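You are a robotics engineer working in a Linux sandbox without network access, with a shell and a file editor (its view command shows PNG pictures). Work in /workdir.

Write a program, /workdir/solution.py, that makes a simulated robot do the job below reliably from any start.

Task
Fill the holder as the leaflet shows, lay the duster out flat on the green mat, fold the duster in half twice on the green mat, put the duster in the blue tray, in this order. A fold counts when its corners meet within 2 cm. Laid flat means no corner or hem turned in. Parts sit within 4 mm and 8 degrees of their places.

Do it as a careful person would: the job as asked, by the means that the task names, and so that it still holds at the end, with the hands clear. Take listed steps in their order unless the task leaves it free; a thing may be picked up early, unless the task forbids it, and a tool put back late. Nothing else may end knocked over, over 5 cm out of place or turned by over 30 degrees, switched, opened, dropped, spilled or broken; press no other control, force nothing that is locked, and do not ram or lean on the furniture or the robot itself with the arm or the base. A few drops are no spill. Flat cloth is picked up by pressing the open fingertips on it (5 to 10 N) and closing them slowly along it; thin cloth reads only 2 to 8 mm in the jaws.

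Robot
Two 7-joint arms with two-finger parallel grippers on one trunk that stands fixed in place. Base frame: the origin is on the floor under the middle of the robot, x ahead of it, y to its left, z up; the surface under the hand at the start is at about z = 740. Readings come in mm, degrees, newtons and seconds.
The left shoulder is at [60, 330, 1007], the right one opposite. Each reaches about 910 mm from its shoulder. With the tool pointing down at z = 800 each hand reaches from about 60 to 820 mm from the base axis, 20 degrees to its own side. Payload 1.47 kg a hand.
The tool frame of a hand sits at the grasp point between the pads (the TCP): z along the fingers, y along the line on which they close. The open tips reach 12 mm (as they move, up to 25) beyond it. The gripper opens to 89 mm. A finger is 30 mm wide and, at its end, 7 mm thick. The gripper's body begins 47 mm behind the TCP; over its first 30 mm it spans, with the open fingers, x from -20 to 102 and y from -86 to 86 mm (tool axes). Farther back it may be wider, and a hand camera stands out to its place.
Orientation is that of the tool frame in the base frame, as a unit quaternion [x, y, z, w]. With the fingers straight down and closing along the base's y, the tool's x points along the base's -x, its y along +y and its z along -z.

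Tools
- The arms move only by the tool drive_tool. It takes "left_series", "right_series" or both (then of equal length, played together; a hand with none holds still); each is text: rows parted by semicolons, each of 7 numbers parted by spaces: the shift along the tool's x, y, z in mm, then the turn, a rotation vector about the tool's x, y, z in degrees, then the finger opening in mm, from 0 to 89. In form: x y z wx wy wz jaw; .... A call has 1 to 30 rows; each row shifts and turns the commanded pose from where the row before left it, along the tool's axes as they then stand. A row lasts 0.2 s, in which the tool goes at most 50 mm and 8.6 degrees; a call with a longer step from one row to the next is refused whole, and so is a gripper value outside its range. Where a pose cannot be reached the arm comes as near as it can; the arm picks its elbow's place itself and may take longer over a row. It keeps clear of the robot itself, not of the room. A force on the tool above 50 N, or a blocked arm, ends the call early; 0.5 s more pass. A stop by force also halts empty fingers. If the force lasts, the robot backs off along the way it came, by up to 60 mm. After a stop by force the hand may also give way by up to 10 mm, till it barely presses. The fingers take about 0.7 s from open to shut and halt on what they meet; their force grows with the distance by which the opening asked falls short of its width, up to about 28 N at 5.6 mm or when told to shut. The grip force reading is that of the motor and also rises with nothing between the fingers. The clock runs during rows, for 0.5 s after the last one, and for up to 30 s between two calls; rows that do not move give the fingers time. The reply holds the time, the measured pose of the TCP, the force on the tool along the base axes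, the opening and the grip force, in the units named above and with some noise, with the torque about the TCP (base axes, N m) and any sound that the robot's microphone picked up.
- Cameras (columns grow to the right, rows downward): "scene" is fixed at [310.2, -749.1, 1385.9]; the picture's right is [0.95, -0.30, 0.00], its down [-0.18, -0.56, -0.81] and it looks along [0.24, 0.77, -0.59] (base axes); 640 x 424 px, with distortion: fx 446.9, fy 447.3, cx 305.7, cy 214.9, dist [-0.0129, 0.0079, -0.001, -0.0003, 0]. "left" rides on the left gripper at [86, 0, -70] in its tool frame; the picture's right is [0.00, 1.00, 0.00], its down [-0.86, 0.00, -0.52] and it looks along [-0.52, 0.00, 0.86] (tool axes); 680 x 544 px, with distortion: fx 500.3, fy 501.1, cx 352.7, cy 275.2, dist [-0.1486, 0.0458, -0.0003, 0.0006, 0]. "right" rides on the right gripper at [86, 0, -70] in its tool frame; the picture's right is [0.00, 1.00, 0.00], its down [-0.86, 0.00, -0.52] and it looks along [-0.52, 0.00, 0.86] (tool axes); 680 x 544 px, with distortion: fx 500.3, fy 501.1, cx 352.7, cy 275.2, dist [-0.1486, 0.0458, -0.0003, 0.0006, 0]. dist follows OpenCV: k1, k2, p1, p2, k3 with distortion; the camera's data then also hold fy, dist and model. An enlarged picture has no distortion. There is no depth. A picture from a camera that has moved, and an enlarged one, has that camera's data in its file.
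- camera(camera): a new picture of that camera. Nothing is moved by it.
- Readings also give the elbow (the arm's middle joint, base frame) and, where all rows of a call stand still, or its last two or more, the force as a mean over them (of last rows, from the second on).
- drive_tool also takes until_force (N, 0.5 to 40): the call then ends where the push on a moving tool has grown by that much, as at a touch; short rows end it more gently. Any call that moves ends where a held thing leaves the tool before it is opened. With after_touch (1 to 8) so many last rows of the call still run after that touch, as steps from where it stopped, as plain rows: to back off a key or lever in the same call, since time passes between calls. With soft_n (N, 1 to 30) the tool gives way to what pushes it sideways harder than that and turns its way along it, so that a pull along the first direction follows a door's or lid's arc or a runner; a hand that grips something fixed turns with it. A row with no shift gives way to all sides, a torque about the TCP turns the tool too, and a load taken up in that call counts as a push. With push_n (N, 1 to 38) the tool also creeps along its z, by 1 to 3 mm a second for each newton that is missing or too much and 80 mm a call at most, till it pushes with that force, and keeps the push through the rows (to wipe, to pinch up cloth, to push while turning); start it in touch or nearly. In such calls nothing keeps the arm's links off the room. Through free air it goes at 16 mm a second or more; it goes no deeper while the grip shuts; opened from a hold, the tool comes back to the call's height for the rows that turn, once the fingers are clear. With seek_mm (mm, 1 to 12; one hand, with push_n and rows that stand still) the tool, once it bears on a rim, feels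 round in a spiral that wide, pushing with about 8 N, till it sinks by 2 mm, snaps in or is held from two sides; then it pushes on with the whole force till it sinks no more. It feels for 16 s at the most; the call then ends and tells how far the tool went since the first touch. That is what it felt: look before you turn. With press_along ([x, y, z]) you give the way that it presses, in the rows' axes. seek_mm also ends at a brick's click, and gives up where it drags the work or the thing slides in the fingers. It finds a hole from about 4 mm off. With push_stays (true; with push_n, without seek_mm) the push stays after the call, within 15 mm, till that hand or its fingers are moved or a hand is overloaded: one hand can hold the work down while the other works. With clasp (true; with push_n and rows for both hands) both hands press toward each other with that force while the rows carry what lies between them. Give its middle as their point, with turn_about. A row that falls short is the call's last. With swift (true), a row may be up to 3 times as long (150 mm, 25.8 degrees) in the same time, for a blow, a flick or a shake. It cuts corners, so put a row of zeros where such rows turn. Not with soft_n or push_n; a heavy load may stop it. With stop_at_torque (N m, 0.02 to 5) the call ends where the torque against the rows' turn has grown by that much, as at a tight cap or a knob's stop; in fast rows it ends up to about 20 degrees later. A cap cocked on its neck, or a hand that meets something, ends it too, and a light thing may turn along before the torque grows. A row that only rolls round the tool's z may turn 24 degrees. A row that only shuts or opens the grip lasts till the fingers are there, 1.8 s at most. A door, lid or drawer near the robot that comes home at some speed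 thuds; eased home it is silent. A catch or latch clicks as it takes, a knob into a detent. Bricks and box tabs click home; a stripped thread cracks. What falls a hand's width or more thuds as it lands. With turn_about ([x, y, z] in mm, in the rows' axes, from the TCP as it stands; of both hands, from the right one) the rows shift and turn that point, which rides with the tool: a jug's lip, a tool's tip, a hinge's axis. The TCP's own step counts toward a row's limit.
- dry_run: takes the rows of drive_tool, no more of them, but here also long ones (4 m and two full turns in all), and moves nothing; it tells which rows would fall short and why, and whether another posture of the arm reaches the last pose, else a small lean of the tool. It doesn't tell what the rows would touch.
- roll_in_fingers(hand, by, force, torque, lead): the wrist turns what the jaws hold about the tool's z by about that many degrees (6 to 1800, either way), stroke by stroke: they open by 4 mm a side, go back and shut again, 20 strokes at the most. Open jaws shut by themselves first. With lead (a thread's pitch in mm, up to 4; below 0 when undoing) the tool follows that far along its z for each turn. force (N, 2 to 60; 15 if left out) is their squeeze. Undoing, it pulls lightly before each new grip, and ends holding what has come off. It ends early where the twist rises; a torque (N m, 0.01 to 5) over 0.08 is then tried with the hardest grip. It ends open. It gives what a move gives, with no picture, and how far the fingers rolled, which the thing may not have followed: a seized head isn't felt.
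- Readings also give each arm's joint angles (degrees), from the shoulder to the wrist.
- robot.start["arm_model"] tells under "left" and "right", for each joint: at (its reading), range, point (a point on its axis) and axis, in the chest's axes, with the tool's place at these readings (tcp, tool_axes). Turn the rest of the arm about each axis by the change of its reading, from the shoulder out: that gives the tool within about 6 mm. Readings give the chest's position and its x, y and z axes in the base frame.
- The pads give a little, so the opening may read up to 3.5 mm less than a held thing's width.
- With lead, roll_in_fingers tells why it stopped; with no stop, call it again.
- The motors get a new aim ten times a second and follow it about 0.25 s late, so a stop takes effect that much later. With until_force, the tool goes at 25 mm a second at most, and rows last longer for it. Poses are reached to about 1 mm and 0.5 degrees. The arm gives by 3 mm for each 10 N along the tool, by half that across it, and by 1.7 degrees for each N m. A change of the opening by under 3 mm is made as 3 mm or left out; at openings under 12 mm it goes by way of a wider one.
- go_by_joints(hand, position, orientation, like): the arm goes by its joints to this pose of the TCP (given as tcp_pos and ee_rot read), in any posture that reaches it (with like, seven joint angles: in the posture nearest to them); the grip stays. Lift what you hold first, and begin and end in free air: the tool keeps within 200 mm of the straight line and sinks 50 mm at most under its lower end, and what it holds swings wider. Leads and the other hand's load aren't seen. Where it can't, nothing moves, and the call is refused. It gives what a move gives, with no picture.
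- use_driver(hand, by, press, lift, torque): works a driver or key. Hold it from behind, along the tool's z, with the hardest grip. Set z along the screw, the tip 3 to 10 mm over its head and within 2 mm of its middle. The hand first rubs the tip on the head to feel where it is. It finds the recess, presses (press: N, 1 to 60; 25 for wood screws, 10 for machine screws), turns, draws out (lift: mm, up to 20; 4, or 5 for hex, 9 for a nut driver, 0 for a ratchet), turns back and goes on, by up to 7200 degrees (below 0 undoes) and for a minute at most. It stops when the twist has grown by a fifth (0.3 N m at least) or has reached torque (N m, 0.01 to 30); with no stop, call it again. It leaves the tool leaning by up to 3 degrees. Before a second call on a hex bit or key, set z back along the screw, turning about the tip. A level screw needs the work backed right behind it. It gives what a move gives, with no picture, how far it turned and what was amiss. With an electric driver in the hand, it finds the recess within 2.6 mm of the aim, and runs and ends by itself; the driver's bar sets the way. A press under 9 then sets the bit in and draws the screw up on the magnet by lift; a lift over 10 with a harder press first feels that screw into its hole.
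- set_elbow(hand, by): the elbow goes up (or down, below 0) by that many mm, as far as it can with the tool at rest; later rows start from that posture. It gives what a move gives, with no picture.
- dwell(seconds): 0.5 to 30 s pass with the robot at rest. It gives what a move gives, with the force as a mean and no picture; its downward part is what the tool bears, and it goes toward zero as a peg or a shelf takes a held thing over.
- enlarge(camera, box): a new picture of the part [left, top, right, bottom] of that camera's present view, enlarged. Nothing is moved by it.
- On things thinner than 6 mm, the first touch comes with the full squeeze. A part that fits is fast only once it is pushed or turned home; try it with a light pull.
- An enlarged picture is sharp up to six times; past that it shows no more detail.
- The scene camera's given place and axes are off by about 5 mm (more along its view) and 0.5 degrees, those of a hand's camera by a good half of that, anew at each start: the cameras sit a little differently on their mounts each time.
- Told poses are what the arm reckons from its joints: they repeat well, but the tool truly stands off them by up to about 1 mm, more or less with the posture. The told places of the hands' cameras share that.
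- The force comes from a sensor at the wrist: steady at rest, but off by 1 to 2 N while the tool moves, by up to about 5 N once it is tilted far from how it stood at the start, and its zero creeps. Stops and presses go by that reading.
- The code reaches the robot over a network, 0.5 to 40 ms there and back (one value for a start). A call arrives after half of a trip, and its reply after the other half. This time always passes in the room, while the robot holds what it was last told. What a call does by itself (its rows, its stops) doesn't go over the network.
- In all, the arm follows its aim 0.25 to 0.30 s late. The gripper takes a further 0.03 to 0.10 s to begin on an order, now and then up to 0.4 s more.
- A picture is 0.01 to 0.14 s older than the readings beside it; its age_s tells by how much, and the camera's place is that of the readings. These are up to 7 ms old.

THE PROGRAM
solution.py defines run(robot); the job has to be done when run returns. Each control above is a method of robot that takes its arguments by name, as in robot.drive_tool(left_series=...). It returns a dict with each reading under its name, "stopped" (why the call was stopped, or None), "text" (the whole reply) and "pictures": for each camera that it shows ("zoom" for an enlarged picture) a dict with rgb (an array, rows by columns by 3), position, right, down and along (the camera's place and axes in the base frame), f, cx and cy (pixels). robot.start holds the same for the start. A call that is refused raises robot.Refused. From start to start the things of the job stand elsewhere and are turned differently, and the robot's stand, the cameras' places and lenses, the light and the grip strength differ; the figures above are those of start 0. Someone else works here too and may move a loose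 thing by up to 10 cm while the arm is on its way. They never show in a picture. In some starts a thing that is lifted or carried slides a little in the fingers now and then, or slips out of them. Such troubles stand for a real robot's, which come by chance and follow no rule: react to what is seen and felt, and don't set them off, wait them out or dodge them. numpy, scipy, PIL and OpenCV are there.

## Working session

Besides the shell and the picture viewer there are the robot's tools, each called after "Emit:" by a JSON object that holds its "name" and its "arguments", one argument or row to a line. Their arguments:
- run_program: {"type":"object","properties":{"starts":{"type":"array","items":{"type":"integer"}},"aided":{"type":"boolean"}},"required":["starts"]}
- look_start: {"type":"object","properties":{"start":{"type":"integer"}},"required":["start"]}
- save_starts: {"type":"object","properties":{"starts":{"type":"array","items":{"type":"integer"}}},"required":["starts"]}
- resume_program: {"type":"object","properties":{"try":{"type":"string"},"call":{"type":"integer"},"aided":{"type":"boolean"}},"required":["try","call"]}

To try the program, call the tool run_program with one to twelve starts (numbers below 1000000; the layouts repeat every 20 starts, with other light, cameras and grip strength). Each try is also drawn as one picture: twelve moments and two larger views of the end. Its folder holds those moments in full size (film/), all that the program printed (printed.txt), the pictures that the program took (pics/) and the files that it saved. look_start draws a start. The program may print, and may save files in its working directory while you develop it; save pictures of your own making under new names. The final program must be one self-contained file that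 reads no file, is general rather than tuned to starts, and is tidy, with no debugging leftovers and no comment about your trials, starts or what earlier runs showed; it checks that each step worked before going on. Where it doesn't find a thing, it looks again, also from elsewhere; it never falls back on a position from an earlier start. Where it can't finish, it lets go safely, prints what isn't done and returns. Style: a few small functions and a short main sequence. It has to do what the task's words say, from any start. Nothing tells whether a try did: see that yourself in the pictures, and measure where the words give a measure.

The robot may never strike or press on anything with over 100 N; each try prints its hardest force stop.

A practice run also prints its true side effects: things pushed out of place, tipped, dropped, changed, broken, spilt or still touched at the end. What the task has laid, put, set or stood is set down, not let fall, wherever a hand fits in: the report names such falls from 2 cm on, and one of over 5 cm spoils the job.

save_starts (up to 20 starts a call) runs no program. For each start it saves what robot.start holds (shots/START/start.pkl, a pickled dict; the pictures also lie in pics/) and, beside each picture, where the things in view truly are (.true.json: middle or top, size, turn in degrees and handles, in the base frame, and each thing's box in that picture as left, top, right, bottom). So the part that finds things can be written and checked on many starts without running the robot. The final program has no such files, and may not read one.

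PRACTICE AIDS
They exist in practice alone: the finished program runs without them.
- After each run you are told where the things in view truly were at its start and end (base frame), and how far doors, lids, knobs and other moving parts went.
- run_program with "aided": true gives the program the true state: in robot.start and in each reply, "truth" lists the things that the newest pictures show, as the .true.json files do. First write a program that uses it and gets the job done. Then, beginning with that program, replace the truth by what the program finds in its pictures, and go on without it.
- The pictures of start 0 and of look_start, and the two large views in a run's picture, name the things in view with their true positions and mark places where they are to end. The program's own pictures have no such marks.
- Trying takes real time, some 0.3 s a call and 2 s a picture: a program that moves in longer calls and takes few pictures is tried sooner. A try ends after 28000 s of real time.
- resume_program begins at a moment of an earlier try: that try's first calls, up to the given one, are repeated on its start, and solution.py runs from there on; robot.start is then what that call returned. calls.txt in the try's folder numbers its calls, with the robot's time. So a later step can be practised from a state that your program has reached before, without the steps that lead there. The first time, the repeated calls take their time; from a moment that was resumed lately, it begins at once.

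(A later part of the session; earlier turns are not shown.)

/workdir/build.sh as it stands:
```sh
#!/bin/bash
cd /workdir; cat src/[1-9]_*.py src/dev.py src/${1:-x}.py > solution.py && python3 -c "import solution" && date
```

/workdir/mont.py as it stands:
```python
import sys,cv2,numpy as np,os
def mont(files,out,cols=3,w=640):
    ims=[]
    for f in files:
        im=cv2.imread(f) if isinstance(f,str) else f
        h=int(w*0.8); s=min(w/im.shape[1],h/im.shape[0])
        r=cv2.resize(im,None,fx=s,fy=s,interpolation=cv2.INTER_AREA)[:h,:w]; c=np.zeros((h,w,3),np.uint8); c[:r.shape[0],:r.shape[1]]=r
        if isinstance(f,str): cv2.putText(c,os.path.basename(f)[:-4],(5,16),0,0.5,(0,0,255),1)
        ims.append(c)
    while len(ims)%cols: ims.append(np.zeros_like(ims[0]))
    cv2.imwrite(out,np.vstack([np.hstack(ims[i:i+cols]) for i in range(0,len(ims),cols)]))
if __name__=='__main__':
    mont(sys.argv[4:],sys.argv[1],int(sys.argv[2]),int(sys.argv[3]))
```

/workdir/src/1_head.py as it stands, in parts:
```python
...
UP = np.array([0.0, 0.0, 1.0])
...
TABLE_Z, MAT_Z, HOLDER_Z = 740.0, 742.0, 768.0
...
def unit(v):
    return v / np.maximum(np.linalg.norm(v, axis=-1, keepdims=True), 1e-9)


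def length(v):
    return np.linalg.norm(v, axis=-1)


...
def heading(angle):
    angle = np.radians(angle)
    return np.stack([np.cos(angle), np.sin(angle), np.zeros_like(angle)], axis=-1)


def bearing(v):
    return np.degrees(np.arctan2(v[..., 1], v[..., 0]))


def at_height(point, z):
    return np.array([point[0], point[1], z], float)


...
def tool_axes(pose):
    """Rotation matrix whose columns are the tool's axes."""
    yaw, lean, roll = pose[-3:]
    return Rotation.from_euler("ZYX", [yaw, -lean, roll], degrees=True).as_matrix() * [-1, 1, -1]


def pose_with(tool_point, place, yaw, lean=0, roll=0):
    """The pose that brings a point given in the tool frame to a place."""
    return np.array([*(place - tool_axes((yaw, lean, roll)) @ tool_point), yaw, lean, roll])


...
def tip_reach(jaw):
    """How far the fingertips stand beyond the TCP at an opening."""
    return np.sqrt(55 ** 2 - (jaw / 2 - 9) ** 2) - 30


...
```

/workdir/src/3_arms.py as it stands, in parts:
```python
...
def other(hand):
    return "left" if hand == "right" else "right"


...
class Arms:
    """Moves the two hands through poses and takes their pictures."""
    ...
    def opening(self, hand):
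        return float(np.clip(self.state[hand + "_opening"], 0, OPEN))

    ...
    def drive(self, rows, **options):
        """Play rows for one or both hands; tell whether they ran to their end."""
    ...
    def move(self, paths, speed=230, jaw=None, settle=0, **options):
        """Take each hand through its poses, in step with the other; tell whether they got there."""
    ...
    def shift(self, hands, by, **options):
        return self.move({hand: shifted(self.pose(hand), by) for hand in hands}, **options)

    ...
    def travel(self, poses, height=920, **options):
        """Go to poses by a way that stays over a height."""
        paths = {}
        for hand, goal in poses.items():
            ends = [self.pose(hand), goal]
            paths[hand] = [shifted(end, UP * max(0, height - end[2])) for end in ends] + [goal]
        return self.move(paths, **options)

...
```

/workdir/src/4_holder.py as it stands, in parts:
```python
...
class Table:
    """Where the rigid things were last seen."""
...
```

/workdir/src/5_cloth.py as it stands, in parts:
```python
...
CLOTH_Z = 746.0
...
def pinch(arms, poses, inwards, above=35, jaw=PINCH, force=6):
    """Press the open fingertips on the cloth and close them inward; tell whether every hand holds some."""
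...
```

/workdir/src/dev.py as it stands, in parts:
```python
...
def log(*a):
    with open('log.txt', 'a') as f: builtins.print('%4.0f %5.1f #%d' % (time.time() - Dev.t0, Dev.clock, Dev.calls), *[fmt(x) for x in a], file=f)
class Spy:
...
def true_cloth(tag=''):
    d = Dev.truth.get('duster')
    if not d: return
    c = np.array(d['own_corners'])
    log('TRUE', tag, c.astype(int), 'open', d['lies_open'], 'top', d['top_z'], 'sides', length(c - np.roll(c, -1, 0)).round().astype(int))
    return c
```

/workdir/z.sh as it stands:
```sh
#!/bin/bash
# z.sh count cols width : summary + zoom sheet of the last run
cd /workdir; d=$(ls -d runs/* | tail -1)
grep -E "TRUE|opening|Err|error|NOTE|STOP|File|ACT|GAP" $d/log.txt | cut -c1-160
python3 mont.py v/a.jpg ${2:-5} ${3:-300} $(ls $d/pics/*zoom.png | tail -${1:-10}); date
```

View /workdir/v/a.jpg

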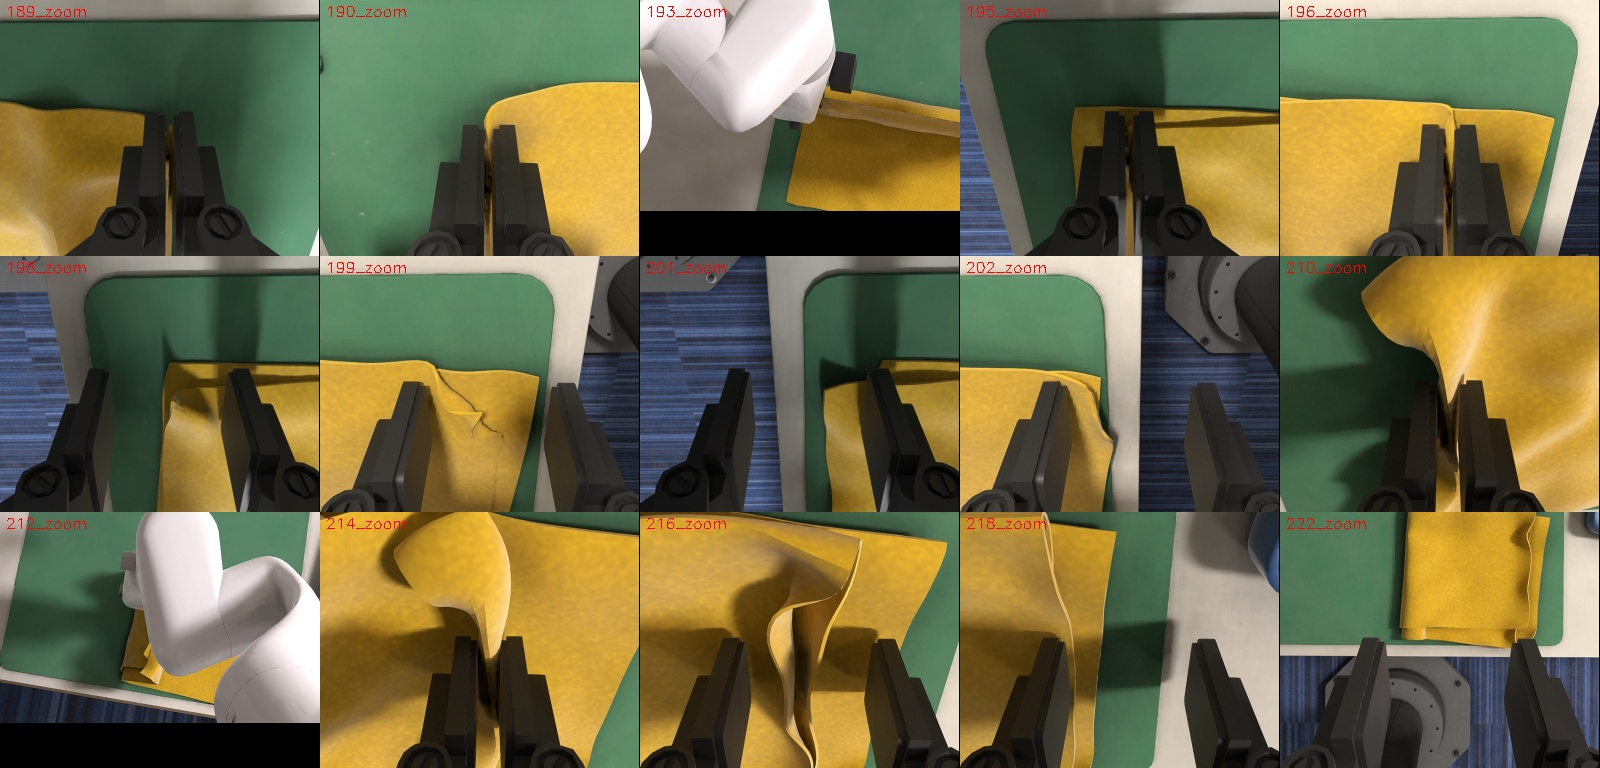

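```bash
cd /workdir && cat > src/y.py <<'EOF'
def zoom(arms, hand):
    arms.robot.enlarge(camera=hand, box=[130, 170, 570, 500])
def own(arms, tag=''):
    arms.robot.camera(camera='scene'); c = true_cloth(tag); c[:, 2] = CLOTH_Z; return c
def fold(arms, table, starts, goal_of, flap, jaw, roll, level, over=2, yaws=None, rise=0.8):
    goals = goal_of(own(arms, 'before'))
    onward = unit(np.mean(list(goals.values()), axis=0) - np.mean(list(starts.values()), axis=0))
    grasps = {}; hands = list(starts); sg = {}
    for hand in starts:
        yaw = yaws[hand] if yaws else bearing(starts[other(hand)] - starts[hand])
        sg[hand] = np.sign(onward @ tool_axes((yaw, 0, 0))[:, 1])
        grasps[hand] = pose_with([0, 0, tip_reach(0)], starts[hand] + onward * (flap - jaw / 2), yaw, 0, sg[hand] * roll)
    if pinch(arms, grasps, dict.fromkeys(starts, bearing(onward)), 20, jaw):
        log('opening', [arms.opening(h) for h in starts])
        for tag, way in (('pinched', ((0.1, 0.45), (0.4, rise))), ('top', ((0.6, rise), (0.8, 0.35))), ('near', ((0.93, 0.12), (1, 0)))):
            paths = {}; goals = goal_of(own(arms, tag))
            for hand in starts:
                start, end = starts[hand] + onward * flap, at_height(goals[hand] - onward * (flap - over), MAT_Z + level)
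                paths[hand] = [pose_with([0, 0, tip_reach(0)], start + t * (end - start) + UP * up * length(end - start) / 2, *grasps[hand][3:5], 0) for t, up in way]
            arms.move(paths, speed=80)
        own(arms, 'held')
        arms.drive({h: [[0, sg[h] * 5, 0, 0, 0, 0, w] for w in (12, 22, 32, 42)] for h in hands}); arms.jaws.update(dict.fromkeys(hands, 42))
        arms.shift(hands, onward * flap, speed=50)
        arms.shift(hands, 50 * UP)
        [zoom(arms, hand) for hand in starts]
def run(robot):
    arms = Arms(Spy(robot)); table = Table()
    try:
        c = own(arms); m = c.mean(0)
        v = unit(c[3] - c[0]) * 13
        fold(arms, table, dict(left=c[0] + v, right=c[3] - v), lambda c: dict(left=c[1] + v, right=c[2] - v), 24, 34, 2, 5, over=-2)
        w = heading(0) * 66; c = own(arms)
        fold(arms, table, dict(right=c[1] + w), lambda c: dict(right=c[2] + w), 36, 46, 5, 9, yaws=dict(right=180))
        c = own(arms, 'folded')
        for k in range(2):
            p = pose_with([0, 0, 24.4], at_height(c[2] + [12, 45, 0], 751), 180)
            arms.travel({'right': p}, 800, jaw=0); arms.shift(['right'], np.array([0, -36, 0]), speed=40)
            arms.drive({'right': [[0] * 7] * (10, 30)[k]}, push_n=(8, 25)[k]); own(arms, 'pressed')
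            arms.shift(['right'], np.array([0, 0, 50])); zoom(arms, 'right'); own(arms, 'ironed')
        arms.robot.dwell(seconds=20); own(arms, 'waited')
    except Exception:
        import traceback; log(traceback.format_exc())
    log('DONE')
EOF
./build.sh y
```

```text
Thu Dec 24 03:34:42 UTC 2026
```

Emit:
{"name": "resume_program", "arguments": {
  "try": "008_start58",
  "call": 143,
  "aided": true
}}

```text
start 58: the program ran to its end; ended at 341 s after 55 calls; force stops 0; side effects: none; picture: runs/012_start58/film.png
truly, at the start (base frame, mm): wooden holder middle [718.0, -214.0, 753.0], turned -79.0 degrees; spray bottle middle [570.0, -135.0, 799.0], turned -26.0 degrees; glue stick middle [432.0, 47.0, 786.0], turned -43.0 degrees; grease pot middle [448.0, -167.0, 766.0], turned 41.0 degrees; oil bottle middle [640.0, 37.0, 791.0], turned 105.0 degrees; nozzle tube middle [596.0, -204.0, 774.0], turned 29.0 degrees; duster middle [507.0, 184.0, 754.0], its own corners [[608.0, 199.0, 743.0], [581.0, 147.0, 764.0], [398.0, 104.0, 741.0], [480.0, 267.0, 741.0]], 25% lying open; green mat top [497.0, -98.0, 742.0], turned -90.0 degrees; blue tray top [525.0, -395.0, 744.0], turned -98.0 degrees; blue tray middle [525.0, -395.0, 751.0], turned -98.0 degrees
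truly, at the end (base frame, mm): wooden holder middle [718.0, -214.0, 753.0], turned -79.0 degrees; spray bottle middle [701.0, -125.0, 806.0], turned -26.0 degrees; glue stick middle [710.0, -167.0, 793.0], turned -3.0 degrees; grease pot middle [719.0, -217.0, 773.0], turned 80.0 degrees; oil bottle middle [727.0, -269.0, 798.0], turned 14.0 degrees; nozzle tube middle [737.0, -311.0, 781.0], turned 109.0 degrees; duster middle [406.0, -166.0, 748.0], its own corners [[331.0, -219.0, 748.0], [335.0, -217.0, 754.0], [337.0, -235.0, 743.0], [355.0, -234.0, 747.0]], 28% lying open; green mat top [497.0, -98.0, 742.0], turned -90.0 degrees; blue tray top [525.0, -395.0, 744.0], turned -98.0 degrees; blue tray middle [525.0, -395.0, 751.0], turned -98.0 degrees
```

```bash
cd /workdir && ./z.sh 5 5 320
```

```text
   2 263.4 #2 TRUE  [[618,40,755],[349,38,743],[341,-232,743],[613,-227,744]] open 0.97 top 755.00 sides [269,270,272,267]
   3 263.4 #3 TRUE before [[618,40,755],[349,38,743],[341,-232,743],[613,-227,744]] open 0.97 top 755.00 sides [269,270,272,267]
  20 274.5 #8 opening (2.40 2.40)
  21 274.5 #9 TRUE pinched [[596,45,762],[353,40,743],[341,-231,743],[592,-224,760]] open 0.90 top 771.00 sides [244,271,252,269]
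  28 276.7 #11 TRUE top [[509,45,841],[353,40,743],[341,-231,743],[499,-225,840]] open 0.63 top 850.00 sides [184,271,185,270]
  34 278.6 #13 TRUE near [[423,45,793],[353,40,743],[340,-231,743],[413,-226,793]] open 0.54 top 801.00 sides [86,271,89,271]
  39 280.0 #15 TRUE held [[381,44,755],[352,40,743],[333,-230,743],[367,-228,752]] open 0.52 top 764.00 sides [32,271,35,272]
  50 283.4 #21 TRUE  [[347,35,752],[352,40,743],[332,-228,743],[351,-229,749]] open 0.51 top 757.00 sides [11,269,20,264]
  50 283.4 #22 TRUE before [[347,35,752],[352,40,743],[332,-228,743],[351,-229,749]] open 0.51 top 757.00 sides [11,269,20,264]
  68 294.4 #27 opening (5.60)
  69 294.4 #28 TRUE pinched [[356,23,774],[369,31,758],[332,-228,743],[351,-229,749]] open 0.48 top 774.00 sides [22,262,20,253]
  77 296.5 #30 TRUE top [[349,-62,846],[363,-51,836],[332,-228,743],[351,-229,749]] open 0.33 top 846.00 sides [20,202,20,193]
  86 298.5 #32 TRUE near [[343,-141,808],[361,-124,792],[332,-228,743],[351,-229,749]] open 0.29 top 808.00 sides [29,119,20,106]
  92 299.9 #34 TRUE held [[339,-186,776],[356,-166,766],[333,-234,743],[352,-234,749]] open 0.26 top 776.00 sides [28,75,20,57]
 102 303.5 #39 TRUE folded [[329,-220,751],[334,-216,757],[333,-234,743],[352,-234,749]] open 0.27 top 763.00 sides [9,23,20,27]
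 115 309.0 #43 TRUE pressed [[329,-219,744],[334,-220,745],[334,-234,745],[353,-236,744]] open 0.27 top 763.00 sides [5,14,19,29]
 119 309.9 #46 TRUE ironed [[329,-220,748],[333,-218,755],[334,-235,743],[352,-235,747]] open 0.27 top 763.00 sides [8,21,18,27]
 141 319.0 #50 TRUE pressed [[332,-218,744],[336,-218,745],[337,-233,744],[356,-235,744]] open 0.28 top 763.00 sides [4,15,19,29]
 145 320.1 #53 TRUE ironed [[331,-219,748],[335,-217,754],[337,-235,743],[355,-234,747]] open 0.28 top 763.00 sides [7,21,18,28]
 157 340.7 #55 TRUE waited [[331,-219,748],[335,-217,754],[337,-235,743],[355,-234,747]] open 0.28 top 763.00 sides [7,21,18,28]
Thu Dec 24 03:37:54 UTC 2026
```

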